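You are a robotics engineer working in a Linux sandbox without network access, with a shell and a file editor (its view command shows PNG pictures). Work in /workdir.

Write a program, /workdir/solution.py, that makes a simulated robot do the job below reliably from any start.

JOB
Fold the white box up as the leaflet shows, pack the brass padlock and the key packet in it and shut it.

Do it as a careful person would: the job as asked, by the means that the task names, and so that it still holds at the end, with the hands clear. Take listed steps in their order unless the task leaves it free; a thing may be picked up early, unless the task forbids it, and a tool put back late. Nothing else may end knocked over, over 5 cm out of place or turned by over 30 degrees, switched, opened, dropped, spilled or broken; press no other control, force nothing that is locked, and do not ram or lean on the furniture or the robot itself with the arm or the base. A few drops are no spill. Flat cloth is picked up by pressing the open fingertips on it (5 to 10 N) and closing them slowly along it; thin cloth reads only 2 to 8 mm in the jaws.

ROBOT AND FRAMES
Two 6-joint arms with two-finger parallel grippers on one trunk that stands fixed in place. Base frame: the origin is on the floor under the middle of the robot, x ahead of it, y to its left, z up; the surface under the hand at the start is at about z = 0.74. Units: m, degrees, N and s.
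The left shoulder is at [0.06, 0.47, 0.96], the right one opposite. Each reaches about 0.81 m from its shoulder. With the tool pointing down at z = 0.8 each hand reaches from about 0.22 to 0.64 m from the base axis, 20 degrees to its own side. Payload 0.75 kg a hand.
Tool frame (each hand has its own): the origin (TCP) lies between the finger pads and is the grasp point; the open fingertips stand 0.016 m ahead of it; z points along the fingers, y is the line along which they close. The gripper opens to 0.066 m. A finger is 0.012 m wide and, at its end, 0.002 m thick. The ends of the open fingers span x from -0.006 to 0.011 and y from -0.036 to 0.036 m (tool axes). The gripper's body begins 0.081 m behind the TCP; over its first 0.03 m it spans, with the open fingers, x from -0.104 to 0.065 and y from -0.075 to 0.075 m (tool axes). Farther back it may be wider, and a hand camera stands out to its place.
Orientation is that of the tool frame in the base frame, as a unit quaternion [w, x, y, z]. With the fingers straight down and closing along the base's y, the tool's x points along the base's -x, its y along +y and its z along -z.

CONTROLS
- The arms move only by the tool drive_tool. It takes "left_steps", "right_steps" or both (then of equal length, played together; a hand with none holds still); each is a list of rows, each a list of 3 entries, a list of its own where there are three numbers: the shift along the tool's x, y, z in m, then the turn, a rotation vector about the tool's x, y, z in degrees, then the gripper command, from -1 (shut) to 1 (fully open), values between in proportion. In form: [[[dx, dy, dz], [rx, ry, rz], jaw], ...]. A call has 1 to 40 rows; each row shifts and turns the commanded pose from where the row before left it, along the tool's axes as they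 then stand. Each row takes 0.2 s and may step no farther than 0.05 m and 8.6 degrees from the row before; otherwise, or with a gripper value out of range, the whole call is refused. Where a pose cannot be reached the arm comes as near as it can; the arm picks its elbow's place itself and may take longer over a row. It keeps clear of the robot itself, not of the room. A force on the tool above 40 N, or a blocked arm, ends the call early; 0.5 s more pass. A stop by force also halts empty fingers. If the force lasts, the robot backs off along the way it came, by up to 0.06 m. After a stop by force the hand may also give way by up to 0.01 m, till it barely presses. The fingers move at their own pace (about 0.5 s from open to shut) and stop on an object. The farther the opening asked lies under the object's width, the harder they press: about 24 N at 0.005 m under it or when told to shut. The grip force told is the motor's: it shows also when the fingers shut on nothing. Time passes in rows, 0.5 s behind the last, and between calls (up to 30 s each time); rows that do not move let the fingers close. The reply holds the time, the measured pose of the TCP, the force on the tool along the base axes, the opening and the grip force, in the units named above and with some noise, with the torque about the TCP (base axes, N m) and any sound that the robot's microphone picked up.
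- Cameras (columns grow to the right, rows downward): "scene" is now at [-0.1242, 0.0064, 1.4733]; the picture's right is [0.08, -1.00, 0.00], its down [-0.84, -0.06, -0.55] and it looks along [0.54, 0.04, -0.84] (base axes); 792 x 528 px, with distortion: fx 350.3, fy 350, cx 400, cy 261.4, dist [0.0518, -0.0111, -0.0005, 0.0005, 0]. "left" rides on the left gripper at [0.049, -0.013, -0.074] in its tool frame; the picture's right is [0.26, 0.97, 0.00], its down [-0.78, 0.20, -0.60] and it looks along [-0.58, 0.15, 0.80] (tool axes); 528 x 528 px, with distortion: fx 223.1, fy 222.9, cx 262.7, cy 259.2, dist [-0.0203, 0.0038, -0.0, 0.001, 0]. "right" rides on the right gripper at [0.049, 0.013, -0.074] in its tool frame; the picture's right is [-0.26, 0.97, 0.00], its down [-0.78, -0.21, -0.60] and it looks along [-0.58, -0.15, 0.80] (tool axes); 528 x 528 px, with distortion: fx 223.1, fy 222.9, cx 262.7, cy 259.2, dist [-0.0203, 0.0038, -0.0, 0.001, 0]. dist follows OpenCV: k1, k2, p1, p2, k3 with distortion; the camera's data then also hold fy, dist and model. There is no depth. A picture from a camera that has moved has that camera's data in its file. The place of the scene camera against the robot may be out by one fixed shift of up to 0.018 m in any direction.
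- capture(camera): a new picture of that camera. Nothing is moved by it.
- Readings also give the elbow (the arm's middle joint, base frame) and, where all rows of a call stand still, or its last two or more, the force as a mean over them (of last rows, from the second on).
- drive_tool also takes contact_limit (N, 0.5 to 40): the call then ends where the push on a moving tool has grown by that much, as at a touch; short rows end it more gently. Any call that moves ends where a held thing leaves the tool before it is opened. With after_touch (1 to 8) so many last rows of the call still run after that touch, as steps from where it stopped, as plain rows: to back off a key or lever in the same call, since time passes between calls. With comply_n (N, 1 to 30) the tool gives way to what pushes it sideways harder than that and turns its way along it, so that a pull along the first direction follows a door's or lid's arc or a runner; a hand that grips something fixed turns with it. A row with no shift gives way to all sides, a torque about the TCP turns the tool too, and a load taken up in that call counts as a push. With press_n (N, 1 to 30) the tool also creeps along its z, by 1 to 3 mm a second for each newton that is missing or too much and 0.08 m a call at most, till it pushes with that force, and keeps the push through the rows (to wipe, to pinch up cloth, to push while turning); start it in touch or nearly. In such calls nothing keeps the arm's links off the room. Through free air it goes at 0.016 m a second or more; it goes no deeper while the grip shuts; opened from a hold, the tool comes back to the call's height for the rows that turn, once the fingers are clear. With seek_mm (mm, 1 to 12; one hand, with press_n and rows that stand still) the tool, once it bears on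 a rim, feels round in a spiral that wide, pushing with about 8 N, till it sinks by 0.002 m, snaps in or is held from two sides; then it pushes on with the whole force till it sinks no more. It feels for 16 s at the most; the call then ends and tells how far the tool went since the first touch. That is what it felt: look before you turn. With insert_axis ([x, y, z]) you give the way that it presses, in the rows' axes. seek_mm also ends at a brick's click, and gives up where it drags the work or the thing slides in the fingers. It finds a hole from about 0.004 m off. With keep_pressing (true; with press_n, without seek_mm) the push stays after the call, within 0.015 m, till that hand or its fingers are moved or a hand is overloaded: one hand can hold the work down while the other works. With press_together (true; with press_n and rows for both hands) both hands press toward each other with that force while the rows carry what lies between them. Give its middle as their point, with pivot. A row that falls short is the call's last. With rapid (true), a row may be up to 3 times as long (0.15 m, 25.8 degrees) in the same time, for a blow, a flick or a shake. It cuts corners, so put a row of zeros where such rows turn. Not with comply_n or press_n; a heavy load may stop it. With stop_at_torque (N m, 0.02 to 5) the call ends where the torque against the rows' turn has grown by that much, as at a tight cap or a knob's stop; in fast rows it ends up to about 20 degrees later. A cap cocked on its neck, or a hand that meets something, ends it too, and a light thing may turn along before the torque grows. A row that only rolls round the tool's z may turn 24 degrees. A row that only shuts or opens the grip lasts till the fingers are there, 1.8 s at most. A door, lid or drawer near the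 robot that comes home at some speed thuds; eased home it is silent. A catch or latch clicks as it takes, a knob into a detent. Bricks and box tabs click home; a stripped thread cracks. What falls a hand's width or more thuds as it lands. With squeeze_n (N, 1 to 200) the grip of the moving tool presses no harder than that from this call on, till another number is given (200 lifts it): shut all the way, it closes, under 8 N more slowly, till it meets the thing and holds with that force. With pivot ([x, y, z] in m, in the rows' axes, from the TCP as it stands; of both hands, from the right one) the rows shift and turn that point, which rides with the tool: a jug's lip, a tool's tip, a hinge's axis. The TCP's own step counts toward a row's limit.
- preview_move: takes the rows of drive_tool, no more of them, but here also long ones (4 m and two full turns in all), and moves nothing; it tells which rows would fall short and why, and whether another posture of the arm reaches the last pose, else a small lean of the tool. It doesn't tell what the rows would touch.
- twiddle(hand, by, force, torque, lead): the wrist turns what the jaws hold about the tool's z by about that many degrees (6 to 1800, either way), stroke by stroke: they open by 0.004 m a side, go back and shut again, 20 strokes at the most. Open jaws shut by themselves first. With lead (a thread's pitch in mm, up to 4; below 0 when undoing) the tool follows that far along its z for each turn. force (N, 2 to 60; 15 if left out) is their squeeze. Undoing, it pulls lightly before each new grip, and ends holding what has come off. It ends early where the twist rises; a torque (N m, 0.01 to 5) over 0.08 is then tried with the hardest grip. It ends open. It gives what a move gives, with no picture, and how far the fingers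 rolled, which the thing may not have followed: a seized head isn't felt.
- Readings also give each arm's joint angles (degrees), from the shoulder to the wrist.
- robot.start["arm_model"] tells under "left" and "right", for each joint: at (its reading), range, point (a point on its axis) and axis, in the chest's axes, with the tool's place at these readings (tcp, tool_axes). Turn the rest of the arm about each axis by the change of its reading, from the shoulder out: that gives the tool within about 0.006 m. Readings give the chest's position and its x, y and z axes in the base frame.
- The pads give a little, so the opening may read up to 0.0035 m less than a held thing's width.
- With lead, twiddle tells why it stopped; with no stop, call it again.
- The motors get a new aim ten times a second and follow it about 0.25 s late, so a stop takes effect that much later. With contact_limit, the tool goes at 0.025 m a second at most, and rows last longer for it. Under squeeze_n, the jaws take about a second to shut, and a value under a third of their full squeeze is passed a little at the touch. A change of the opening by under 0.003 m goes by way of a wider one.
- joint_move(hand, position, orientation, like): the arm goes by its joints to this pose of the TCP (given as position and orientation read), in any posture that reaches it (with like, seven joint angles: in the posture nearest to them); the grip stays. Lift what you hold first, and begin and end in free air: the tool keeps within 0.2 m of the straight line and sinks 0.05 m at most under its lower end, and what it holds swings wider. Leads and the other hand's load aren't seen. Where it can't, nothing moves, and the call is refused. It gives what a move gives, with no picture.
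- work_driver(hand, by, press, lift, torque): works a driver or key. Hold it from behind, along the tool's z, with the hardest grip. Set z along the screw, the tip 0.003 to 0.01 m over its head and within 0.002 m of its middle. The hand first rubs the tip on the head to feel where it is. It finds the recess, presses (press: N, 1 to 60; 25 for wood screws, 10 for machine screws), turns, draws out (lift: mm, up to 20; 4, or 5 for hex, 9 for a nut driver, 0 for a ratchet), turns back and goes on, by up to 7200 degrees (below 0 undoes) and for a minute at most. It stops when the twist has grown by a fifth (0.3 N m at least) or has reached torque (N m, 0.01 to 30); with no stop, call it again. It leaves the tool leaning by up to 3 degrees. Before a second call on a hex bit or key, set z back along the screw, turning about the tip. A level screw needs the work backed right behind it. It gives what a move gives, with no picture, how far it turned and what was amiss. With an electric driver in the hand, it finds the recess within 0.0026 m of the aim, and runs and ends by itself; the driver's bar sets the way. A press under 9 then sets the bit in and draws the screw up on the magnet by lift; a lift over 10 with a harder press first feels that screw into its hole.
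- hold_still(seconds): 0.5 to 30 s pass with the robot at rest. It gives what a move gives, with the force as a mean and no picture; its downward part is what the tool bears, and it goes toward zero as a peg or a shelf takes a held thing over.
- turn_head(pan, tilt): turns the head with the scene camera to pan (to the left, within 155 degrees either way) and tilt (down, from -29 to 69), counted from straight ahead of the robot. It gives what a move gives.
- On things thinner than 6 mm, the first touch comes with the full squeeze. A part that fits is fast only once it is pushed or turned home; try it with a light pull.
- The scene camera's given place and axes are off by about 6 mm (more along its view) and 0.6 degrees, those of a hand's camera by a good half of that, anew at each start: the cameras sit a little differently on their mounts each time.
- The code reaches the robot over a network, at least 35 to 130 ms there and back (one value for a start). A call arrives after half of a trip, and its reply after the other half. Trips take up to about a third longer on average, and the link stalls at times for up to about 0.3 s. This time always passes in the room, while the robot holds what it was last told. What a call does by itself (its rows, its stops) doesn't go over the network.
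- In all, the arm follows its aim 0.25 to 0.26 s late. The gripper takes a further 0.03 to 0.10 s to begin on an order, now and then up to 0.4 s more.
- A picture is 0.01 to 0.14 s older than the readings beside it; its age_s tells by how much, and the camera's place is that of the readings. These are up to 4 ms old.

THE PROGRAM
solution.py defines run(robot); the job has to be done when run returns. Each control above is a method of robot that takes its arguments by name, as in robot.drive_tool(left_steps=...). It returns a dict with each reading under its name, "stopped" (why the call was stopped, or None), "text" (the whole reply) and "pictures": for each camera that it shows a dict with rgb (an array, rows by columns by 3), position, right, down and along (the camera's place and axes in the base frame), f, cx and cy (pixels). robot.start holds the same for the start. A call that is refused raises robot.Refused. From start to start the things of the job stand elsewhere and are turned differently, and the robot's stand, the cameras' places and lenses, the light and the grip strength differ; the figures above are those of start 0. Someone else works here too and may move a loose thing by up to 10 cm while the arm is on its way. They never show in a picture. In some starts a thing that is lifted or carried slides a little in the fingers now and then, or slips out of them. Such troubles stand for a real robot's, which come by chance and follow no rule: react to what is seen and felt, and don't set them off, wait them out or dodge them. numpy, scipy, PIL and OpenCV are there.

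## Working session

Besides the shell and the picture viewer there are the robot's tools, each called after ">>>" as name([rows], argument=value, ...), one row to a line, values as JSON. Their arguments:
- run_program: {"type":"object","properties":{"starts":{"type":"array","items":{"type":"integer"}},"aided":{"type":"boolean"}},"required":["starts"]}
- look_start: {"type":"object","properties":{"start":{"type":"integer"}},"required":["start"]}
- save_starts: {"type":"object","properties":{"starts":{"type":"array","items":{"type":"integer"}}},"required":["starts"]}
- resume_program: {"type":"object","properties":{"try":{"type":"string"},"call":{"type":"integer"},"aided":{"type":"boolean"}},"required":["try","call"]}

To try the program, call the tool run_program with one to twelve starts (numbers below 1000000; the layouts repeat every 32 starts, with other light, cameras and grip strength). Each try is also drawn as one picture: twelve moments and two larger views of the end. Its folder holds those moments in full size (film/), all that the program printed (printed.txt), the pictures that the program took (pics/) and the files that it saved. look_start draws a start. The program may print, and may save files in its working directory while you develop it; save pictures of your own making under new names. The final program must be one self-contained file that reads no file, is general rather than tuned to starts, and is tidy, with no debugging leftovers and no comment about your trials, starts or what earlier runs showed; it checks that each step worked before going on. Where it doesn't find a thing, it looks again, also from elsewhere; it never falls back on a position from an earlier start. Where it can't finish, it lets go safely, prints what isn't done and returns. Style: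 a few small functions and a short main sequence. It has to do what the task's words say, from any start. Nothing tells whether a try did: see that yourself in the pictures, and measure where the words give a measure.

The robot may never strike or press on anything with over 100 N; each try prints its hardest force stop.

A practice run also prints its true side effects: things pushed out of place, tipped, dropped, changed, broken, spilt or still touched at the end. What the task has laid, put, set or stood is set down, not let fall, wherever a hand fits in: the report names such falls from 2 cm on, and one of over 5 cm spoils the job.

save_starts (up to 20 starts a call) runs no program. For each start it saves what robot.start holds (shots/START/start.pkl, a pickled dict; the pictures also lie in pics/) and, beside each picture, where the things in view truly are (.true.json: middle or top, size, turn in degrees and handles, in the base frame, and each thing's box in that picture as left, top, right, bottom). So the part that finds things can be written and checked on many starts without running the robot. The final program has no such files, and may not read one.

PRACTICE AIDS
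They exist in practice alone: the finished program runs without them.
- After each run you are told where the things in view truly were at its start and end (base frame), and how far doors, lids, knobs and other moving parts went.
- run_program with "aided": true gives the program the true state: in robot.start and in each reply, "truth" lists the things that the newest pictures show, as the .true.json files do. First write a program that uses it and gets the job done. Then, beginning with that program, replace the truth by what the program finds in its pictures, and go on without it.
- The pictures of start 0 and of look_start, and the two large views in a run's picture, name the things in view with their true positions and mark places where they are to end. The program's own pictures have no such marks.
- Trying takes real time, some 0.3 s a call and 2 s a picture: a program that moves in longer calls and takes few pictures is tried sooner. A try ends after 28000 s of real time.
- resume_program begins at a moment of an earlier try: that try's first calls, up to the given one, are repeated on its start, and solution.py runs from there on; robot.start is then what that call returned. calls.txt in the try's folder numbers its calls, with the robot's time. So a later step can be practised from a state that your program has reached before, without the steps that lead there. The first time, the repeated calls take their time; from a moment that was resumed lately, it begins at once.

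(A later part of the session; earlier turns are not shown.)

```bash
cd /workdir && cat dev/ops.py
```

```text
# ---------------------------------------------------------------- moving about

def easiest(arm, options, way=lambda option: option, rims=None, others=None, upright=0.3):
    """The option whose way (a list of poses) strains the arm least and, where that is little, leans and turns least."""
    def cost(option):
        poses = way(option)
        return (max(strain(arm, poses[::max(1, len(poses) // 4)] + poses[-1:], rims, others), 0.5)
                + upright * np.arccos(min(1, -poses[0].R[2, 2])) + np.linalg.norm(turn_between(arm.pose.R, poses[0].R)) / 3000)
    best = min(options, key=cost)
    PLAN.append('%s%.2f' % (arm.name[0], strain(arm, way(best), rims, others)) + ('' if strain.parts.max() < 0.9 else str(strain.parts.round(1))))  #dbg
    return best


def travel(*moves, clear=0.1):
    """Take each (arm, pose) there through free air. A hand that has to turn does so on its own side."""
    plans = {}
    for arm, goal in moves:
        arm.load = np.zeros(3)
        here, there = (pose.shifted(Z * max(0, TABLE + clear - pose.tip[2]), push=(0, 0, 0)) for pose in (arm.pose, goal))
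        turns = np.linalg.norm(turn_between(here.R, there.R)) > 30
        away, back = (pose.shifted(turns * (arm.outward * np.clip(0.14 - pose.tip @ arm.outward, 0, 0.1)
                                            + X * (np.clip(pose.tip[0], 0.33, 0.41) - pose.tip[0]))) for pose in (here, there))
        plans[arm] = arm.line([here, away], step=0.035) + arm.swing(back) + arm.line([there], step=0.035)
    drive(plans)
    for arm, _ in moves:
        if arm.adrift or np.linalg.norm(arm.measured().tip - arm.pose.tip) > 0.006:
            log('  rehome', arm.adrift, state(arm))  #dbg
            arm.home(arm.pose)
    if any(np.linalg.norm(arm.pose.tip - goal.tip) > 0.001 for arm, goal in moves):
        drive({arm: arm.line([goal], step=0.025) for arm, goal in moves})


def regain(arms):
    """After a stop: let go, take both hands out of the work and fix where they are told to be."""
    for _ in range(3):
        with contextlib.suppress(Trouble):
            drive({arm: arm.back_off() for arm in arms}, squeeze_n=200)
            break
    for arm in arms:
        with contextlib.suppress(Trouble):
            arm.read(arm.robot.hold_still(seconds=0.5))
            arm.home(arm.measured().but(push=(0, 0, 0), bite=0))


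def leaning(lean, toward, jaws):
    """Tool axes with the fingers down, the hand leaning toward a bearing, and the jaws closing along another."""
    return rot(rot(Z, toward) @ Y, lean) @ frame(-Z, rot(Z, jaws) @ X)


def from_shoulder(arm, place, leans):
    """Tool axes for a hand that leans toward its shoulder, or a little aside of it."""
    to = SHOULDER[arm.name] - place
    return [leaning(lean, toward, toward + jaws) for lean in leans
            for toward in atand(to[1], to[0]) + np.array([-40, -20, 0, 20, 40]) for jaws in (0, 90, 180, 270)]


def drag(arm, box, goal):
    """Press the fingertips on the middle of the blank and draw it toward the goal. It follows most of the way."""
    by = goal.centre - box.centre
    by *= min(1.2, 0.12 / np.linalg.norm(by))
    place = box(0, 50, 3) - by * 0.15
    here, there = easiest(arm, ([Pose(place + by * t, R, 0.03) for t in (0, 1)] for R in from_shoulder(arm, place, (15, 30, 45))), rims=box.rims())
    travel((arm, here.shifted(Z * 0.012)), (arm.other, aside(arm.other)))
    arm.go(here, here.but(push=-7 * Z), there.but(push=2.5 * unit(by) - 7 * Z), there, there.shifted(Z * 0.02), step=0.01)


def wall_grip(box, side, along, flip, lean):
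    """A pose with the open jaws round a standing side."""
    out = box.x * side
    return Pose(box(87 * side, along, 28), rot(out, lean) @ frame(-Z, out * flip), 0.046)


def gripped(pose):
    return pose.but(gap=CARD, bite=0.01)


def slide(arms, box, goal):
    """Take a standing side and slide the box to the goal."""
    ways = [[wall_grip(b, side, along, flip, lean) for b in (box, goal)] for side in box.standing()
            for along in (-30, 0, 30) for flip in (1, -1) for lean in range(-40, 41, 10)]
    rims = np.vstack([box.rims(), goal.rims()])
    arm, (here, there) = min(((arm, easiest(arm, ways, rims=rims)) for arm in arms), key=lambda pair: strain(*pair, rims))
    travel((arm, here), (arm.other, aside(arm.other)))
    arm.go(*[gripped(here)] * 3, gripped(there), step=0.012, turn=3, squeeze_n=200)
    arm.go(there, there, there.shifted(Z * 0.06))


def aside(arm):
    """The hand as it stands, but out of the other's way."""
    return arm.pose.shifted(arm.outward * max(0, 0.27 - arm.pose.tip @ arm.outward))


# ---------------------------------------------------------------- folding

def hold_down(arm, places, rims, way):
    """Pin the card with the shut fingertips on one of these places, while the other hand comes to the start of its way."""
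    pose = easiest(arm, (Pose(place, R) for place in places for R in from_shoulder(arm, place, (25, 35, 45))),
                   lambda pose: [pose], rims, way[::3] + way[-1:], 0.1)
    travel((arm, pose.shifted(Z * 0.012)), (arm.other, way[0]))
    arm.go(pose, pose.but(push=-18 * Z), step=0.006)


def braced(arm, poses, step=0.01, most=22):
    """One hand goes through these poses while the other, which pins the card, leans against its push."""
    plans = {arm: [], arm.other: []}
    down = min(most, 28 - np.linalg.norm(arm.other.force) - arm.other.pose.push[2])
    for pose in poses:
        plans[arm] += arm.line([pose], step)
        pin = arm.other.pose.but(push=[*pose.push[:2] * -0.5, -down])
        plans[arm.other] += arm.other.line([pin] * (len(plans[arm]) - len(plans[arm.other])))
    drive(plans)


class Across:
    """Poses with the jaws across a crease. Places are in mm and pushes in N, as (outward, upward) from the crease."""

    def __init__(self, place, out, flip, lean):
        self.place, self.out, self.flip, self.plane = place, out, flip, np.column_stack([out, Z])
        self.axis, self.R = np.cross(out, Z), rot(out, lean) @ frame(-Z, -out * flip)

    def __call__(self, tip, roll=-6, push=(0, 0), gap=66):
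        """The pose of the outer fingertip."""
        return Pose(self.place + self.plane @ tip * MM, rot(self.axis, roll) @ self.R, gap * MM, -self.flip, 0, self.plane @ push)

    def inner(self, tip, roll=-42, push=(0, 0), gap=0):
        """The pose of the inner fingertip."""
        return self(tip, roll, push, gap).but(finger=self.flip)

    def moved(self, by):
        other = copy.copy(self)
        other.place = self.place + by
        return other

    def tip(self, arm):
        return (arm.measured().tip - self.place) @ self.plane / MM

    def nudge(self, length, force):
        """Down on the table beside a flap, and against its edge."""
        return [self((length + 10, 14)), self((length + 10, -1.5)), self((length + 9, -1.5), push=(0, -4)),
                self((length, -1.5), push=(-4, -4)), self((length, -1.5), push=(-force, -4))]

    def sweep(self, lengths, width, angles, force=7):
        """The finger's pad lifts a flap by its edge, slips under it and takes it over with its tip.

        Of a double crease the outer one gives way while the pad overhangs, and the inner one after that."""
        poses = []
        for a in angles:
            roll = np.interp(a, (32, 46, 76, 86), (-6, 12, 12, -10)) if len(lengths) > 1 else -6
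            slipped, link = np.interp(a, (35, 80), (0, 11)), np.interp(a, (0, 32, 82, 180), (0, 16, 16, 114))
            edge = sum(lengths[:-1]) * heading(link) + lengths[-1] * heading(a) + 1.5 * heading(a - 90)
            bending = width * np.interp(a / len(lengths), (0, 13, 150), (0, 0.95, 1.2)) / (sum(lengths) - slipped)
            push = bending * heading(a + 90) - np.interp(a, (45, 80), (force, 1)) * heading(a)
            poses.append(self(edge - slipped * heading(max(a, 90 + roll)), roll, push))
        return poses


def acrosses(places, out, leans=range(-40, 41, 10)):
    return [Across(place, out, flip, lean) for place in places for flip in (1, -1) for lean in leans]


def beside(at, pin):
    """The same way across a crease, nearly in line with the pin."""
    return at.moved(at.axis * 0.85 * ((pin - at.place) @ at.axis))


def start_flap(arm, at, lengths, width, first):
    """A slow stroke, aimed at the pin, leaves a flat flap's edge a little off the table, so that the next gets a sure hold."""
    length = sum(lengths)
    for force in (13, 15, 16):
        aimed = beside(at, arm.other.pose.tip)
        braced(arm, aimed.nudge(length, force))
        off = at.out * np.clip(aimed.tip(arm)[0] + 1 - length, -8, 5) * MM
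        at, aimed = at.moved(off), aimed.moved(off)
        braced(arm, aimed.sweep(lengths, width, np.arange(2, first + 0.1, len(lengths)), force))
        BRIEF.append('off %.0f 1st(%.0f %s)' % (off @ at.out / MM, np.linalg.norm(aimed.tip(arm)) - length, moved()))  #dbg
        braced(arm, aimed.sweep(lengths, width, [first], 2) + aimed.nudge(length, 0)[:1] + at.nudge(length, width / 18)
               + at.sweep(lengths, width, np.linspace(6, first + 6, 6), width / 18))
        BRIEF.append('2nd(%.0f %s)' % (np.linalg.norm(at.tip(arm)) - length, moved()))  #dbg
        if np.linalg.norm(at.tip(arm)) > length - 9:
            return at
        braced(arm, at.sweep(lengths, width, [first], 0))
    raise Trouble('a flap would not lift')


def crease(arm, box, bend, places, out, lengths, width, top, pins, extra=0, seconds=4):
    """While the other hand pins the blank, fold a flap far over from its present bend, so that it springs back to upright."""
    def way(at):
        down = at.nudge(sum(lengths), 0)[:2]
        return beside(at, pins[0]).nudge(sum(lengths), 0)[:2] + down + at.sweep(lengths, width, np.linspace(20, top, 5))
    first = 12 + 13 * len(lengths)
    at = easiest(arm, acrosses(places, out), way, box.rims(), [Pose(pins[0], leaning(40, 90 * arm.other.outward[1], 0))])
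    hold_down(arm.other, pins, box.rims(), way(at) + [way(at)[-1].shifted(-out * 0.03)])
    if bend < 25:
        at = start_flap(arm, at, lengths, width, first)
    poses = at.sweep(lengths, width, np.arange(top, first + 9 if bend < 25 else 10, -8)[::-1])
    braced(arm, poses)
    BRIEF.append('%s %s' % (moved(), at.tip(arm).round()))  #dbg
    for push in np.arange(5, extra + 1, 3):
        if np.linalg.norm(arm.force) < 32 and atand(*at.tip(arm)[::-1]) < top + 2:
            arm.go(poses[-1].but(push=poses[-1].push - Z * push))
    for _ in range(2 * (top > 150)):
        arm.stiffen()
        arm.go(poses[-1])
    arm.robot.hold_still(seconds=seconds)
    arm.load = np.zeros(3)
    BRIEF.append('held %s %s F%s' % (moved(), at.tip(arm).round(), arm.force.round()))  #dbg
    back = [pose.but(push=(0, 0, 0)) for pose in at.sweep(lengths, width, top * np.array([0.92, 0.8, 0.7, 0.58]))]
    braced(arm, back + [back[-1].shifted(out * 0.015 + Z * 0.02)], 0.02)


def raise_side(arms, box, side):
    """The right hand does this, unless the side's edge points well to the left."""
    arm = arms[int(box.x[1] * side < 0.25)]
    own = np.sign(box.y @ arm.outward)
    crease(arm, box, box.bends['side', side], [box(86.5 * side, y * own, 1.5) for y in (35, 50)], box.x * side, [53], 137, 148,
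           [box(-20 * side, -y * own, 3) for y in (15, 25)], 23, 10)


def crease_wing(arm, box, side):
    crease(arm, box, box.bends['wing', side], [box(82 * side, 224, 1.5)], box.x * side, [44.6], 119, 160,
           [box(-25 * side, y, 3) for y in (178, 184)])


def crease_flap(arm, box):
    """The flap is left short of square, so that it presses on the front wall and keeps the lid shut."""
    crease(arm, box, box.bends['flap'], [box(0, 257.5, 1.5)], box.y, [44.1], 155, 112, [box(0, y, 3) for y in (150, 160)], 0, 1)


def fold_ear(arm, box, side, end):
    """While the other hand holds the side, one finger takes its ear round, and the jaws pinch it."""
    def way(flip, lean):
        R = rot(box.x, -lean * end) @ frame(-Z, -box.x * side * flip)
        return [Pose(box((86.5 - u) * side, (68.3 + v) * end, 36), R, g * MM, flip) for u, v, g in (
            (-36 - 20 * splayed, 30, 0), (-8, 36, 0), (14, 36, 24), (32, 22, 52), (38, 0, 52), (36, -18, 52), (25 + gap / 2, -32, 52), (gap - 1.5, -32, gap))]
    gap, splayed = 17.5 if box.bends['ear', side, end] < 70 else 15, box.bends['ear', side, end] < -28
    grips = [wall_grip(box, side, -12 * end, flip, lean * end * side) for flip in (1, -1) for lean in (25, 30, 35, 40)]
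    poses = easiest(arm, (way(flip, lean) for flip in (1, -1) for lean in (20, 25, 30, 35)), others=grips[2:3])
    grip = easiest(arm.other, grips, lambda grip: [grip], others=poses)
    travel((arm.other, grip), (arm, poses[0]))
    arm.other.go(*[gripped(grip)] * 3, squeeze_n=200)
    arm.go(*poses[1:-1], step=0.012)
    arm.go(poses[-1])
    arm.robot.hold_still(seconds=3)
    show('pinched', arm)  #dbg
    arm.go(*poses[-2:-6:-1], step=0.015)
    arm.other.go(grip, grip)


def sliding(arm, poses):
    """A braced move in which card slides between the jaws, so that it goes on where it is taken for a lost hold."""
    for way in (poses, poses[-1:], poses[-1:]):
        with contextlib.suppress(Slipped):
            return braced(arm, way, 0.01, 16)


def rolling(at, bend):
    """From this bend on, a finger stands the front wall up and lays the inner wall over the ears, between the jaws."""
    if bend < 20:
        poses = [at.inner((128, 14)), at.inner((122, 3)), at.inner((104, 3), push=(-3, 0))]
        poses += [at.inner(far * heading(a), -42, 1.8 * heading(a + 90) - pull * heading(a), gap) for a, far, pull, gap in (
            (15, 102, 3, 0), (30, 98, 2, 0), (50, 94, 1, 0), (70, 91, 0, 0), (88, 89, 0, 20), (106, 88, 0, 44))]
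        poses += [at.inner((0, 53) + far * heading(a), roll, 4 * heading(a + 90), gap) for a, far, roll, gap in ((135, 40, -38, 56), (152, 43, -30, 52))]
    elif bend <= 80:
        poses = [at(far * heading(bend - 14), -45) for far in (80, 42)]
        poses += [at(44 * heading(a), -45, 4 * heading(a + 90)) for a in np.linspace(bend, 88, 4)] + [at((1.5, 45), -32, (-5, -2), 56)]
    else:
        return [at((u, z), 0, gap=gap) for u, z, gap in ((8, 70, 50), (8, 50, 50), (4, 32, 45))]
    return poses + [at((1.5, z), roll, push, gap) for z, roll, push, gap in ((44, -22, (-5, -2), 47), (42, -11, (-4, -3), 43), (39, -3, (-3, -4), 43))]


def tucking(at):
    """The inner fingertip stays on one spot of the inner wall as it swings down, so that the wall's edge does not catch on the pad."""
    return [at((1.5, z), 0, (-3, -push), gap).about(0).but(bite=bite * MM) for z, gap, push, bite in (
        (31, 43, 4, 0), (22, 40, 3, 1), (16, 33, 2, 1), (13, 26, 2, 2), (11, 18, 1, 3), (11, 10, 0, 10))]


def seat_tabs(arm, box):
    """With the inner wall squeezed against the ears, an easier grip slides its tabs into the slots, and the fingertips press its top."""
    tight = arm.pose.but(push=(0, 0, 0))
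    arm.go(*[tight] * 5)
    show('tight', arm, ['F', 'T', 'I'])  #dbg
    light, low = tight.but(gap=0.0075, bite=0), tight.shifted(-Z * 0.007, gap=0.0075, bite=0, push=-6 * Z)
    arm.go(*[light.but(gap=0.013)] * 3)
    show('opened', arm, ['F', 'T', 'I'])  #dbg
    arm.go(*[light] * 4)
    show('closed', arm, ['F', 'T', 'I'])  #dbg
    with contextlib.suppress(Slipped):
        arm.go(low, low, low, step=0.001)
    show('light', arm, ['F', 'T', 'I'])  #dbg
    free, top = light.but(gap=0.024), light.but(tip=box(0, -66.5, 58), gap=0)
    arm.go(free, free, free.shifted(Z * 0.06), top.shifted(Z * 0.012), top.shifted(Z * 0.012))
    show('free', arm, ['F', 'T', 'I'])  #dbg
    for push in (0, 8, 15, 22):
        if push < 20 or not arm.clicks:
            arm.go(*[top.but(push=-push * Z)] * 2)
    arm.go(top, top.shifted(Z * 0.02))
    show('pressed', arm, ['F', 'T', 'I'])  #dbg


def roll_front(arm, box):
    """Stand the front wall up and lock it, from wherever it has got to, while the other hand pins the floor."""
    bend, pins = box.bends['front'], [box(0, y, 3) for y in (35, 50)]
    at = easiest(arm, acrosses([box(0, -71.6, 1.5)], -box.y, (-10, 0, 10)), lambda at: rolling(at, bend))
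    poses = rolling(at, bend)
    if bend < 20:
        crease(arm, box, 0, [box(0, -124.7, 1.5)], -box.y, [6.8, 51.1], 170, 64, pins, 0, 0.5)
        travel((arm, poses[0]))
    else:
        hold_down(arm.other, pins, box.rims(), poses)
    show('creased', arm)  #dbg
    braced(arm, poses, 0.01, 16)
    show('over', arm)  #dbg
    if SEEN.pop('fail', 0): raise Trouble('on purpose')  #dbg
    for pose in tucking(at):
        sliding(arm, [pose])
        show('tuck', arm, ['F', 'T', 'I'])  #dbg
    if arm.opening > 0.014:
        raise Trouble('the inner wall did not go down')
    seat_tabs(arm, box)


def lifting(at, start):
    """The shut fingers come in under the lid's end, which stands at this angle, and take it up with the back wall."""
    poses = [at.inner(186 * heading(start) + (u, -14)) for u in (50, 0)]
    poses += [at.inner(186 * heading(a) - (4, 14), push=heading(a + 90)) for a in np.linspace(start + 3, 62, 6)]
    return poses + [at.inner(far * heading(a), push=1.4 * heading(a + 90)) for a, far in ((76, 158), (92, 148))]


def raise_lid(arm, box):
    """A first stroke on the flap leaves the lid's end off the table, and a second stands the back wall up."""
    def first(at):
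        poses = [at.inner((232, 14)), at.inner((222, 4))]
        poses += [at.inner(190.5 * heading(a), push=heading(a + 90) - pull * heading(a)) for a, pull in ((1.2, 4), (6, 4), (15, 3), (24, 2), (33, 2), (42, 2))]
        return poses + [at.inner(far * heading(a)) for a, far in ((30, 193), (18, 200), (8, 225))]

    def way(at):
        return first(at) * int(box.lid_slope() < 8) + lifting(at, max(5.5, box.lid_slope() - 6))
    at = easiest(arm, acrosses([box(0, 71.6, 1.5)], box.y, (-20, -10, 0, 10, 20)), way)
    hold_down(arm.other, [box(0, y, 3) for y in (0, 10)], np.vstack([box.rims(), box.bent({'back': 85, 'lid': 15}).rims()]), way(at))
    braced(arm, way(at)[1:], 0.015, 16)
    show('up', arm)  #dbg
    arm.robot.hold_still(seconds=2)
    braced(arm, [pose.but(push=(0, 0, 0)) for pose in lifting(at, 30)[-2::-1]], 0.025, 16)


def shut_lid(arm, box):
    """One hand brings the lid over and backs the box, while the other pushes the flap in behind the front wall."""
    def way(at):
        poses = lifting(at, box.lid_slope() - 8)
        poses += [at.inner((0, 53) + far * heading(a), -42, 2.5 * heading(a + 90), gap) for a, far, gap in ((110, 75, 20), (127, 60, 50), (140, 54, 62))]
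        return poses + [at((1.5, 42), roll, push, gap) for roll, push, gap in (
            (-42, (-3, -2), 58), (-35, (-2, -3), 60), (-28, (-4, -5), 60), (-21, (-4, -7), 60), (-13, (-2, -8), 60))]

    def pusher(at):
        return [at.inner((-5, 66), -52), at.inner((-5, 54), -52, (0, -16))] + [
            at.inner((u, 57.5), -22, (-push, 0)) for u, push in ((45, 0), (12, 3), (2, 4), (-9, 4))]
    poses = easiest(arm, map(way, acrosses([box(0, 71.6, 1.5)], box.y, (-20, -10, 0, 10))))
    at = easiest(arm.other, acrosses([box(0, -71.6, 1.5)], -box.y, (-20, -10, 0, 10, 20)), pusher, others=poses[-4:])
    stop, push = pusher(at)[:2], pusher(at)[2:]
    travel((arm, poses[0]), (arm.other, stop[0]))
    arm.other.go(stop[1].but(push=(0, 0, 0)), stop[1], step=0.006)
    for i, j in ((1, 8), (8, 10), (10, 11), (11, 12), (12, 13), (13, 14)):
        arm.go(*poses[i:j], step=0.02 if i == 1 else 0.012, turn=3)
        show('s%d' % j, arm)  #dbg
    poses = poses[6:]
    arm.other.go(stop[1].but(push=(0, 0, 0)), stop[0].shifted(-box.y * 0.05), push[0])
    arm.go(poses[8], turn=3)
    show('s9', arm)  #dbg
    arm.other.go(push[1], step=0.008)
    show('p1', arm.other)  #dbg
    drive({arm: arm.line([poses[8].but(push=poses[9].push)] * 2), arm.other: arm.other.line(push[2:3], 0.006)})
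    show('p2', arm.other)  #dbg
    arm.other.go(push[3], step=0.006)
    show('p3', arm.other)  #dbg
    arm.go(poses[9], turn=2)
    show('d1', arm)  #dbg
    arm.go(poses[10], turn=2)
    show('d2', arm)  #dbg
    arm.other.go(push[1].shifted(Z * 0.005, push=(0, 0, 0)), push[0].shifted(Z * 0.02))
    show('away', arm.other)  #dbg
    arm.go(poses[11], turn=2)
    show('d3', arm)  #dbg
    top = at.inner((-22, 56), -22, (0, -10))
    arm.other.go(top.shifted(Z * 0.03, push=(0, 0, 0)), top, top)
    show('press', arm.other)  #dbg
    arm.robot.hold_still(seconds=5)
    arm.go(arm.pose.shifted(Z * 0.01 + box.y * 0.008, push=(0, 0, 0)), arm.pose.shifted(Z * 0.07 + box.y * 0.02, push=(0, 0, 0)))
    arm.other.go(top.shifted(Z * 0.005, push=(0, 0, 0)), top.shifted(Z * 0.06, push=(0, 0, 0)), step=0.008)


# ---------------------------------------------------------------- carrying

def grasp(place, yaw, lean, tilt):
    """A pose with the open jaws round a thing, closing along a bearing."""
    jaw = rot(Z, yaw) @ X
    return Pose(place + Z * (0.004 + 0.03 * abs(sind(tilt))), rot(np.cross(Z, jaw), tilt) @ rot(jaw, lean) @ frame(-Z, jaw), OPEN)


def plan_carry(arm, place, yaw, goal, goal_yaws, rims):
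    """Where to take hold of a thing and where to let go. It is taken squarely where that is in reach."""
    for skews, tilts in (((0,), (0,)), ((-15, 0, 15), (-10, 0, 10))):
        way = easiest(arm, ([grasp(place, yaw + flip + skew, lean, tilt), grasp(goal, goal_yaw, lean, tilt)] for skew in skews for tilt in tilts
                            for flip in (0, 180) for lean in range(-45, 46, 9) for goal_yaw in goal_yaws), rims=rims)
        if strain(arm, way, rims) < 0.9:
            break
    return way


def rake(arm, place):
    """Draw a thing that is too far for the jaws toward the shoulder, with the fingertips behind it."""
    to = (SHOULDER[arm.name] - place) * (1, 1, 0)
    bearing, pull = atand(to[1], to[0]), min(0.13, np.linalg.norm(to) - 0.57)
    here, there = easiest(arm, ([Pose(place + unit(to) * far + Z * 0.008, leaning(each, bearing, bearing + jaws), 0.024)
                                 for far, each in ((-0.034, lean), (pull, 18))] for lean in (30, 35, 40, 45, 50, 54) for jaws in (90, 270)))
    travel((arm, there.shifted(Z * 0.05)))
    arm.go(here.shifted(Z * 0.04), here, there, there.shifted(Z * 0.03 - unit(to) * 0.008), step=0.012)


def carry(arm, here, there, high):
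    """Take hold of a thing, carry it so high over the table, and set it down."""
    def holding(pose):
        return pose.but(gap=0.04, bite=0.04)
    arm.go(here, *[holding(here)] * 3, squeeze_n=200)
    log('  grip', state(arm))  #dbg
    if not 0.027 < arm.opening < 0.05:
        raise Trouble('the jaws did not get the thing')
    arm.go(*(holding(pose.shifted(Z * high)) for pose in (here, there)), holding(there))
    free = there.but(gap=arm.opening + 0.014)
    arm.go(free, free, free.shifted(Z * 0.07))
```

```bash
cd /workdir && cat dev/box.py dev/eyes.py
```

```text
# ---------------------------------------------------------------- the box

CARD = 3 * MM


def mirrored(half):
    return half + [(-x, y) for x, y in reversed(half)]


# Each panel of the flat blank, in mm: the panel it hangs on, the way out across its crease, how far out that is, and its outline.
PANELS = {
    'floor': (None, (0, 0), 0, mirrored([(86.5, -71.6), (86.5, 71.6)])),
    'front': ('floor', (0, -1), 71.6, mirrored([(87, -124.7), (87, -71.6)])),
    'top': ('front', (0, -1), 124.7, mirrored([(85, -131.5), (85, -124.7)])),
    'inner': ('top', (0, -1), 131.5, mirrored([(30, -182.6), (31, -185.7), (64, -185.7), (65, -182.6), (82.5, -182.6), (84.6, -131.5)])),
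    'back': ('floor', (0, 1), 71.6, mirrored([(86.5, 71.6), (86.5, 124.4)])),
    'lid': ('back', (0, 1), 124.4, mirrored([(82, 124.4), (82, 257.5)])),
    'flap': ('lid', (0, 1), 257.5, mirrored([(77.5, 257.5), (65.5, 301.6)])),
}
for s in (1, -1):
    PANELS['side', s] = 'floor', (s, 0), 86.5, [(86.5 * s, -68.3), (139.5 * s, -68.3), (139.5 * s, 68.3), (86.5 * s, 68.3)]
    PANELS['wing', s] = 'lid', (s, 0), 82, [(x * s, y) for x, y in (
        (82, 131), (90, 132.5), (99, 138), (108, 148), (117, 161.5), (126.6, 180), (126.6, 232.7), (82, 250.4))]
    for e in (1, -1):
        PANELS['ear', s, e] = ('side', s), (0, e), 68.3, [(x * s, y * e) for x, y in (
            (89.5, 68.3), (137.6, 68.3), (137.6, 107.5), (128, 127.8), (89.5, 127.8))]


def draw_blank():
    """A map of the flat blank that tells the panel at each mm, and points along the panels' edges."""
    flat, rows = np.full((640, 640), 255, np.uint8), []
    for i, (*_, outline) in enumerate(PANELS.values()):
        corners = np.array(outline)
        cv2.fillPoly(flat, [np.int32((corners + 320) * 16)], i, shift=4)
        for a, b in zip(corners, np.roll(corners, -1, 0)):
            length = np.linalg.norm(b - a)
            out = (b - a)[::-1] * (1, -1) / length * np.sign(cv2.contourArea(np.float32(corners), True))
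            rows += [(i, *(a + (b - a) * (k + 0.5) / (length // 5)), 0, *out, 0) for k in range(int(length // 5))]
    rows = np.array(rows)
    beside = np.int32(rows[:, 1:3] + 1.6 * rows[:, 4:6] + 320.5)
    return flat, np.int32(rows[:, 0]), rows[:, 1:4] * MM, rows[:, 4:], flat[beside[:, 1], beside[:, 0]] < 255


FLAT, EDGE_PANEL, EDGE_POINT, EDGE_OUT, EDGE_CREASE = draw_blank()


class Box:
    """Where the blank lies and how far each crease is bent. Its x runs across it and its y toward the lid."""

    def __init__(self, centre, yaw, bends=None):
        self.centre, self.yaw, self.bends = np.array([centre[0], centre[1], TABLE]), yaw, {**dict.fromkeys(PANELS, 0), **(bends or {})}
        self.R = rot(Z, yaw)
        self.x, self.y = self.R[:, 0], self.R[:, 1]

    def __call__(self, x, y, z=0):
        """The place so many mm from the middle of the floor's underside."""
        return self.centre + self.R @ [x, y, z] * MM

    def moved(self, by):
        """The box shifted by mm along the base's x and y, and turned by degrees."""
        return Box(self.centre[:2] + np.array(by[:2]) * MM, self.yaw + by[2], self.bends)

    def bent(self, bends):
        return Box(self.centre, self.yaw, {**self.bends, **bends})

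    def distance(self, other):
        """How far the corners of the two floors lie apart, at the most."""
        return max(np.linalg.norm(self(*corner) - other(*corner)) for corner in PANELS['floor'][3])

    def standing(self):
        return [side for side in (1, -1) if self.bends['side', side] > 72]

    def lid_slope(self):
        """How high the lid's end stands, seen from the back wall's foot."""
        return self.bends['back'] + 0.7 * self.bends['lid']

    def placed(self):
        """For each panel, the turn and shift that take the middle of its card from the flat blank to the base frame."""
        frames = {None: (self.R, self(0, 0, 1.5))}
        for name, (parent, out, far, _) in PANELS.items():
            R, t = frames[parent]
            bend, crease = rot((out[1], -out[0], 0), self.bends[name]), np.array([*out, 0]) * far * MM
            frames[name] = R @ bend, t + R @ (crease - bend @ crease)
        return [frames[name] for name in PANELS]

    def panels(self):
        return [np.c_[outline, np.zeros(len(outline))] * MM @ R.T + t for (R, t), (*_, outline) in zip(self.placed(), PANELS.values())]

    def outlines(self, faces=0):
        """Points along the panels' edges, on their inner (1) or outer (-1) faces, and the ways out of and along the edges."""
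        R, t = (np.array(part)[EDGE_PANEL] for part in zip(*self.placed()))
        points, outs, alongs = (np.einsum('nij,nj->ni', R, flat) for flat in (EDGE_POINT + np.outer(faces, Z) * CARD / 2, EDGE_OUT, np.cross(Z, EDGE_OUT)))
        return points + t, outs, alongs

    def rims(self):
        return self.outlines()[0][::3]

    def edges(self, eye):
        """Which face of each edge point an eye sees, and whether the point shows there against the table or as a cut edge."""
        R, t = (np.array(part) for part in zip(*self.placed()))
        eyes = np.einsum('pi,pij->pj', eye - t, R)
        faces = np.sign(eyes[EDGE_PANEL, 2])
        points, outs, _ = self.outlines(faces)

        def met(points):
            """For each panel and point, how far along the line of sight the panel lies, as a share of the way to the point."""
            rays = (points - eye) @ R
            share = -eyes[:, 2:] / (rays[..., 2] + 1e-12)
            cells = np.int32(np.clip((eyes[:, None, :2] + share[..., None] * rays[..., :2]) / MM + 320.5, 0, 639))
            return np.where((FLAT[cells[..., 1], cells[..., 0]] == np.arange(len(R))[:, None]) & (share > 0), share, np.inf).min(0)
        sight = (eye - points) / np.linalg.norm(eye - points, axis=1)[:, None]
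        facing, broad = (outs * sight).sum(1), np.abs((R[EDGE_PANEL, :, 2] * sight).sum(1))
        beyond = met(points + outs * 3 * MM / np.maximum(broad, 0.3)[:, None])
        fluted = (np.abs(EDGE_OUT[:, 0]) > 0.6) & ~EDGE_CREASE & (facing > 0.3) & (beyond > 1.01)
        return faces, (met(points) > 0.995) & (broad > 0.08) & (np.isinf(beyond) | fluted)


# ---------------------------------------------------------------- seeing

WOOD = np.array([0.72, 0.563, 0.4])     # the table's colour, as a share of the card's white
CELL = 2 * MM


def grid(low, high, z=TABLE + CARD, cell=CELL):
    x, y = np.meshgrid(np.arange(low[0], high[0], cell), np.arange(low[1], high[1], cell), indexing='ij')
    return np.stack([x, y, np.full_like(x, z)], -1)


def sample(image, pixels, outside=0.0):
    return map_coordinates(image, [pixels[..., 1], pixels[..., 0]], order=1, cval=outside)


class View:
    """A picture, sorted into colours, and the place of its camera."""

    def __init__(self, picture):
        self.lens, self.place = picture, np.array(picture['position'])
        self.axes = np.column_stack([picture[k] for k in ('right', 'down', 'along')])
        rgb = gaussian_filter(picture['rgb'] + 3.0, (0.7, 0.7, 0))
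        pixels = self.project(grid((0.25, -0.45), (0.65, 0.3), cell=0.005)).reshape(-1, 2)
        seen = np.stack([sample(rgb[..., i], pixels, 1) for i in range(3)], -1)
        wood = (np.abs(np.diff(np.log(seen / WOOD))) < 0.17).all(1) & (seen[:, 0] > 60)
        rgb *= WOOD / np.median(seen[wood], 0) if wood.sum() > 40 else 1 / 200
        red, yellow = np.moveaxis(-np.diff(np.log(rgb)), 2, 0)
        light = rgb.max(2)
        blue = (red + yellow < -0.3) & (rgb[..., 2] > 0.2)
        robot = cv2.morphologyEx(np.uint8((light < 0.36) & ~blue & (red + yellow < 0.4)), cv2.MORPH_OPEN, np.ones((4, 4)))
        self.shade, self.hidden = rgb[..., 2], np.float32(cv2.dilate(robot, np.ones((9, 9))))
        self.colours = {'white': (np.abs(red + yellow) < 0.28) & (light > 0.4), 'blue': blue, 'brass': (yellow > 0.5) & (light > 0.3),
                        'wood': (np.abs(red - 0.245) < 0.08) & (np.abs(yellow - 0.34) < 0.12) & (light > 0.4)}

    def moved(self, place, axes):
        other = copy.copy(self)
        other.place, other.axes = place, axes
        return other

    def nudged(self, by):
        """The view from a camera that is shifted (mm) and turned (degrees)."""
        return self.moved(self.place + by[:3] * MM, spin(by[3:]) @ self.axes)

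    def project(self, points):
        v, lens = (points - self.place) @ self.axes, self.lens
        x, y = (np.clip(v[..., i] / np.maximum(v[..., 2], 0.001), -1.8, 1.8) for i in (0, 1))
        k1, k2, p1, p2, k3 = lens['dist']
        r = x * x + y * y
        bulge = 1 + k1 * r + k2 * r ** 2 + k3 * r ** 3
        return np.stack([lens['f'] * (x * bulge + 2 * p1 * x * y + p2 * (r + 2 * x * x)) + lens['cx'],
                         lens['fy'] * (y * bulge + 2 * p2 * x * y + p1 * (r + 2 * y * y)) + lens['cy']], -1)

    def colour(self, name, points, unknown=0.0):
        pixels = self.project(points)
        return np.float32(np.where(sample(self.hidden, pixels, 1) > 0, unknown, sample(np.float32(self.colours[name]), pixels)))

    def search(self, shape, around, span, yaws):
        """The best score (1 at most), place and yaw of a shape on the table. shape(place, yaw) gives convex solids by colour."""
        around = np.array([around[0], around[1], TABLE])
        half = max(np.linalg.norm(solid - around, axis=1).max() for solids in shape(around, 0).values() for solid in solids)
        cells = int((1.5 * half + 0.012) / CELL) if half < 0.1 else int((half + 0.06) / CELL)
        points = grid(around[:2] - span - cells * CELL, around[:2] + span + cells * CELL)
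        maps = {name: self.colour(name, points, 0.5 * (half > 0.1)) for name in shape(around, 0)}
        best = -1, around, 0
        for yaw in yaws:
            score, covered = 0, 0
            for name, solids in shape(around, yaw).items():
                mask = np.zeros((2 * cells + 1,) * 2, np.uint8)
                for solid in solids:
                    feet = self.place + (solid - self.place) * (self.place[2] - TABLE - CARD) / np.maximum(self.place[2] - solid[:, 2:], 0.01)
                    cv2.fillConvexPoly(mask, cv2.convexHull(np.int32(((feet - around)[:, 1::-1] / CELL + cells) * 16)), 1, shift=4)
                mask, covered = mask & ~np.uint8(covered), mask | covered
                ring = cv2.dilate(mask, np.ones((21, 21) if half > 0.1 else (9, 9))) - mask
                score += cv2.matchTemplate(maps[name], np.float32(mask / max(1, mask.sum()) - ring / max(1, ring.sum())), cv2.TM_CCORR) * (1 if len(maps) == 1 else 0.3 if name == 'white' else 0.7)
            i, j = np.unravel_index(score.argmax(), score.shape)
            best = max(best, (score[i, j], points[i + cells, j + cells] - Z * CARD, yaw), key=lambda found: found[0])
        return best

    def steps(self, box, reach):
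        """For the box's edges in view: which they are, their pixels, the way out across them, and how the light drops along it."""
        faces, chosen = box.edges(self.place)
        points, outs, alongs = (part[chosen] for part in box.outlines(faces))
        pixels = self.project(points)
        across = (self.project(points + alongs * 0.1 * MM) - pixels)[:, ::-1] * (1, -1)
        across *= np.sign(((self.project(points + outs * 0.1 * MM) - pixels) * across).sum(1))[:, None] / (np.linalg.norm(across, axis=1)[:, None] + 1e-9)
        clear = sample(self.hidden, pixels, 1) + sample(self.hidden, pixels + 4 * across, 1) + sample(self.hidden, pixels - 4 * across, 1) == 0
        pixels, across = pixels[clear], across[clear]
        line = pixels[:, None] + np.arange(-reach, reach + 0.1, 0.25)[:, None] * across[:, None]
        inside, outside = (sample(self.shade, line + by * across[:, None]) for by in (-0.7, 0.7))
        drop = (inside - outside) / (inside.max(1, keepdims=True) + 0.1)
        return faces, np.flatnonzero(chosen)[clear], line, across, drop * (sample(self.hidden, line, 1) == 0)

    def support(self, box):
        """For each of the box's edge points in view, how well the picture bears it out, from 0 to 1."""
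        _, which, _, _, drop = self.steps(box, 1)
        return which, np.clip(drop.max(1, initial=0) / 0.14, 0, 1)


def fit(scene, spread, reaches):
    """scene(x) gives a box and views of it. Find the x, of about this spread, that lays its edges on those in the pictures."""
    x, spread = np.zeros(len(spread)), np.array(spread, float)
    for reach in reaches:
        box, views = scene(x)
        found = []
        for view in views:
            faces, which, line, across, drop = view.steps(box, reach)
            best = (drop * np.hanning(line.shape[1] * 2 + 1)[line.shape[1] // 2 + 1:][:line.shape[1]]).argmax(1)
            best = np.arange(len(best)), best
            good = drop[best] > 0.05
            found.append((faces, which[good], line[best][good], across[good]))

        def misses(x):
            box, views = scene(x)
            return np.concatenate([((view.project(box.outlines(faces)[0][which]) - edge) * across).sum(1)
                                   for view, (faces, which, edge, across) in zip(views, found)])
        miss, step = misses(x), np.zeros(len(x))
        slopes = np.column_stack([(misses(x + change) - miss) * 100 for change in np.diag(spread) / 100])
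        for _ in range(5):
            weighted = slopes.T / (1 + ((miss + slopes @ step) / max(0.6, reach / 4)) ** 2)
            step = -np.linalg.solve(weighted @ slopes + np.eye(len(x)), weighted @ miss + x / spread)
        x = x + step * spread
    return x


class Fingers:
    """The outline of the open fingers in tool axes, which a picture is fitted to in the way of a box's."""

    def __init__(self, gap):
        rows = []
        for s in (1, -1):
            back, front = np.array([-1.2, gap * 500, 16.1]), np.array([8.9, gap * 500 + 0.2, 16.5])
            for a, b, inward in ((back + (-8.8, 2.3, -25), back, X), (back, front, -Z), (front, front + (4.3, 7.6, -20), -Y)):
                rows += [np.array([(a + (b - a) * t) * MM, inward, unit(b - a)]) * (1, s, 1) for t in np.linspace(0.15, 0.85, 10)]
        self.parts = np.moveaxis(rows, 1, 0)

    def edges(self, eye):
        return 0, np.full(len(self.parts[0]), True)

    def outlines(self, faces):
        return self.parts


def block(place, yaw, xs, ys, zs):
    return place + np.array(list(itertools.product(xs, ys, zs))) @ rot(Z, yaw).T * MM


def padlock(place, yaw):
    return {'brass': [block(place, yaw, (-20, 20), (-16, 16), (0, 17))], 'white': [block(place, yaw, (-14, 14), (20, 46), (6, 11))]}


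def packet(place, yaw):
    return {'white': [block(place, yaw, (-17, 17), (-29, 29), (17,))], 'blue': [block(place, yaw, (-22, 22), (-35, 35), (0, 17))]}


def card(bends):
    return lambda place, yaw: {'white': Box(place, yaw, bends).panels()}


def find_blank(view):
    """The flat blank anywhere on the table, and the share of its edges that the picture bears out."""
    found = []
    for turn in (0, 180):
        _, place, yaw = view.search(card({}), (0.43, -0.08), np.array([0.2, 0.28]), range(turn - 90, turn + 90, 4))
        box = Box(place, yaw)
        x = fit(lambda x: (box.moved(x), [view.nudged(x[3:])]), (20, 20, 3, 1, 1, 15, 0.7, 0.7, 0.1), (8, 6, 4, 3, 2))
        found.append((view.nudged(x[3:]).support(box.moved(x))[1].mean(), box.moved(x)))
    return max(found, key=lambda pair: pair[0])


def agreement(box, views, unknown=()):
    """How much of the box's edges the views bear out, leaving out the unknown panels."""
    counts = np.array([name not in unknown for name in PANELS])[EDGE_PANEL]
    return sum((support - 0.3) @ counts[which] for which, support in (view.support(box) for view in views))


def settle(box, views, reaches, loose):
    """The box with its place and bends fitted to the views. The loose bends may change much."""
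    def scene(x):
        return box.moved(x).bent({name: box.bends[name] + by for name, by in zip(names, x[3:])}), views
    names = list(PANELS)[1:]
    return scene(fit(scene, [10, 10, 3] + [4 if name in loose else 0.5 for name in names], reaches))[0]


def follow(box, views, loose):
    """The box as the views show it, given about how it was, and the share of its edges that they bear out."""
    def score(each, unknown=()):
        return agreement(each, views, unknown) - sum(abs(each.bends[name] - box.bends[name]) for name in loose) / 15
    boxes = [settle(box, views, (16, 10, 6, 4), ())]
    for i, name in enumerate(loose):
        peaks = []
        for each in boxes:
            row = [each.bent({name: bend}) for bend in range(-75 if 'ear' in name else -6, 118, 3)]
            scores = np.array([score(bent, loose[i + 1:]) for bent in row])
            peaks += [(scores[k], row[k]) for k in np.flatnonzero(scores == maximum_filter1d(scores, 7))]
        boxes = [each for _, each in sorted(peaks, key=lambda peak: -peak[0])[:2]]
    best = max((settle(each, views, (4, 3, 2), loose) for each in boxes), key=score)
    return np.concatenate([view.support(best)[1] for view in views]).mean(), best


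class Room:
    """The table's edges, and points on the leaflet that leans behind the blank."""

    def __init__(self, view, box):
        points = grid((0.15, -0.8), (0.85, 0.6), TABLE, 0.005)
        wood, white = (view.colour(name, points) > 0.5 for name in ('wood', 'white'))
        xs, ys = points[:, 0, 0], points[0, :, 1]
        self.near = xs[np.argmax(wood[:, ys > -0.6].mean(1) > 0.2)] + 0.005
        self.right, self.left = ys[np.flatnonzero(wood[(xs > self.near) & (xs < self.near + 0.35)].mean(0) > 0.3)[[0, -1]]]
        flat = (points - box.centre) @ box.R / MM
        blank = (np.abs(flat[..., 0]) < 150) & (np.abs(flat[..., 1] - 58) < 255)
        behind = (xs > self.near + 0.22)[:, None] & (ys < self.left - 0.05) & (ys > self.right + 0.1)
        leaflet = cv2.morphologyEx(np.uint8(white & ~blank & behind), cv2.MORPH_OPEN, np.ones((5, 5)))
        _, labels, stats, _ = cv2.connectedComponentsWithStats(cv2.dilate(leaflet, np.ones((5, 5))))
        leaflet &= labels == np.argmax([0, *stats[1:, cv2.CC_STAT_AREA]])
        feet = points[leaflet.argmax(0), np.arange(len(ys))][leaflet.any(0)] if leaflet.any() else np.array([[0.85, 0, TABLE]])
        self.far = np.percentile(feet[:, 0], 10)
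        feet = feet[feet[:, 0] < self.far + 0.1]
        self.leaflet = np.vstack([feet[::3] + (0.35 * high, 0, high) for high in np.arange(0, 0.27, 0.02)])
```

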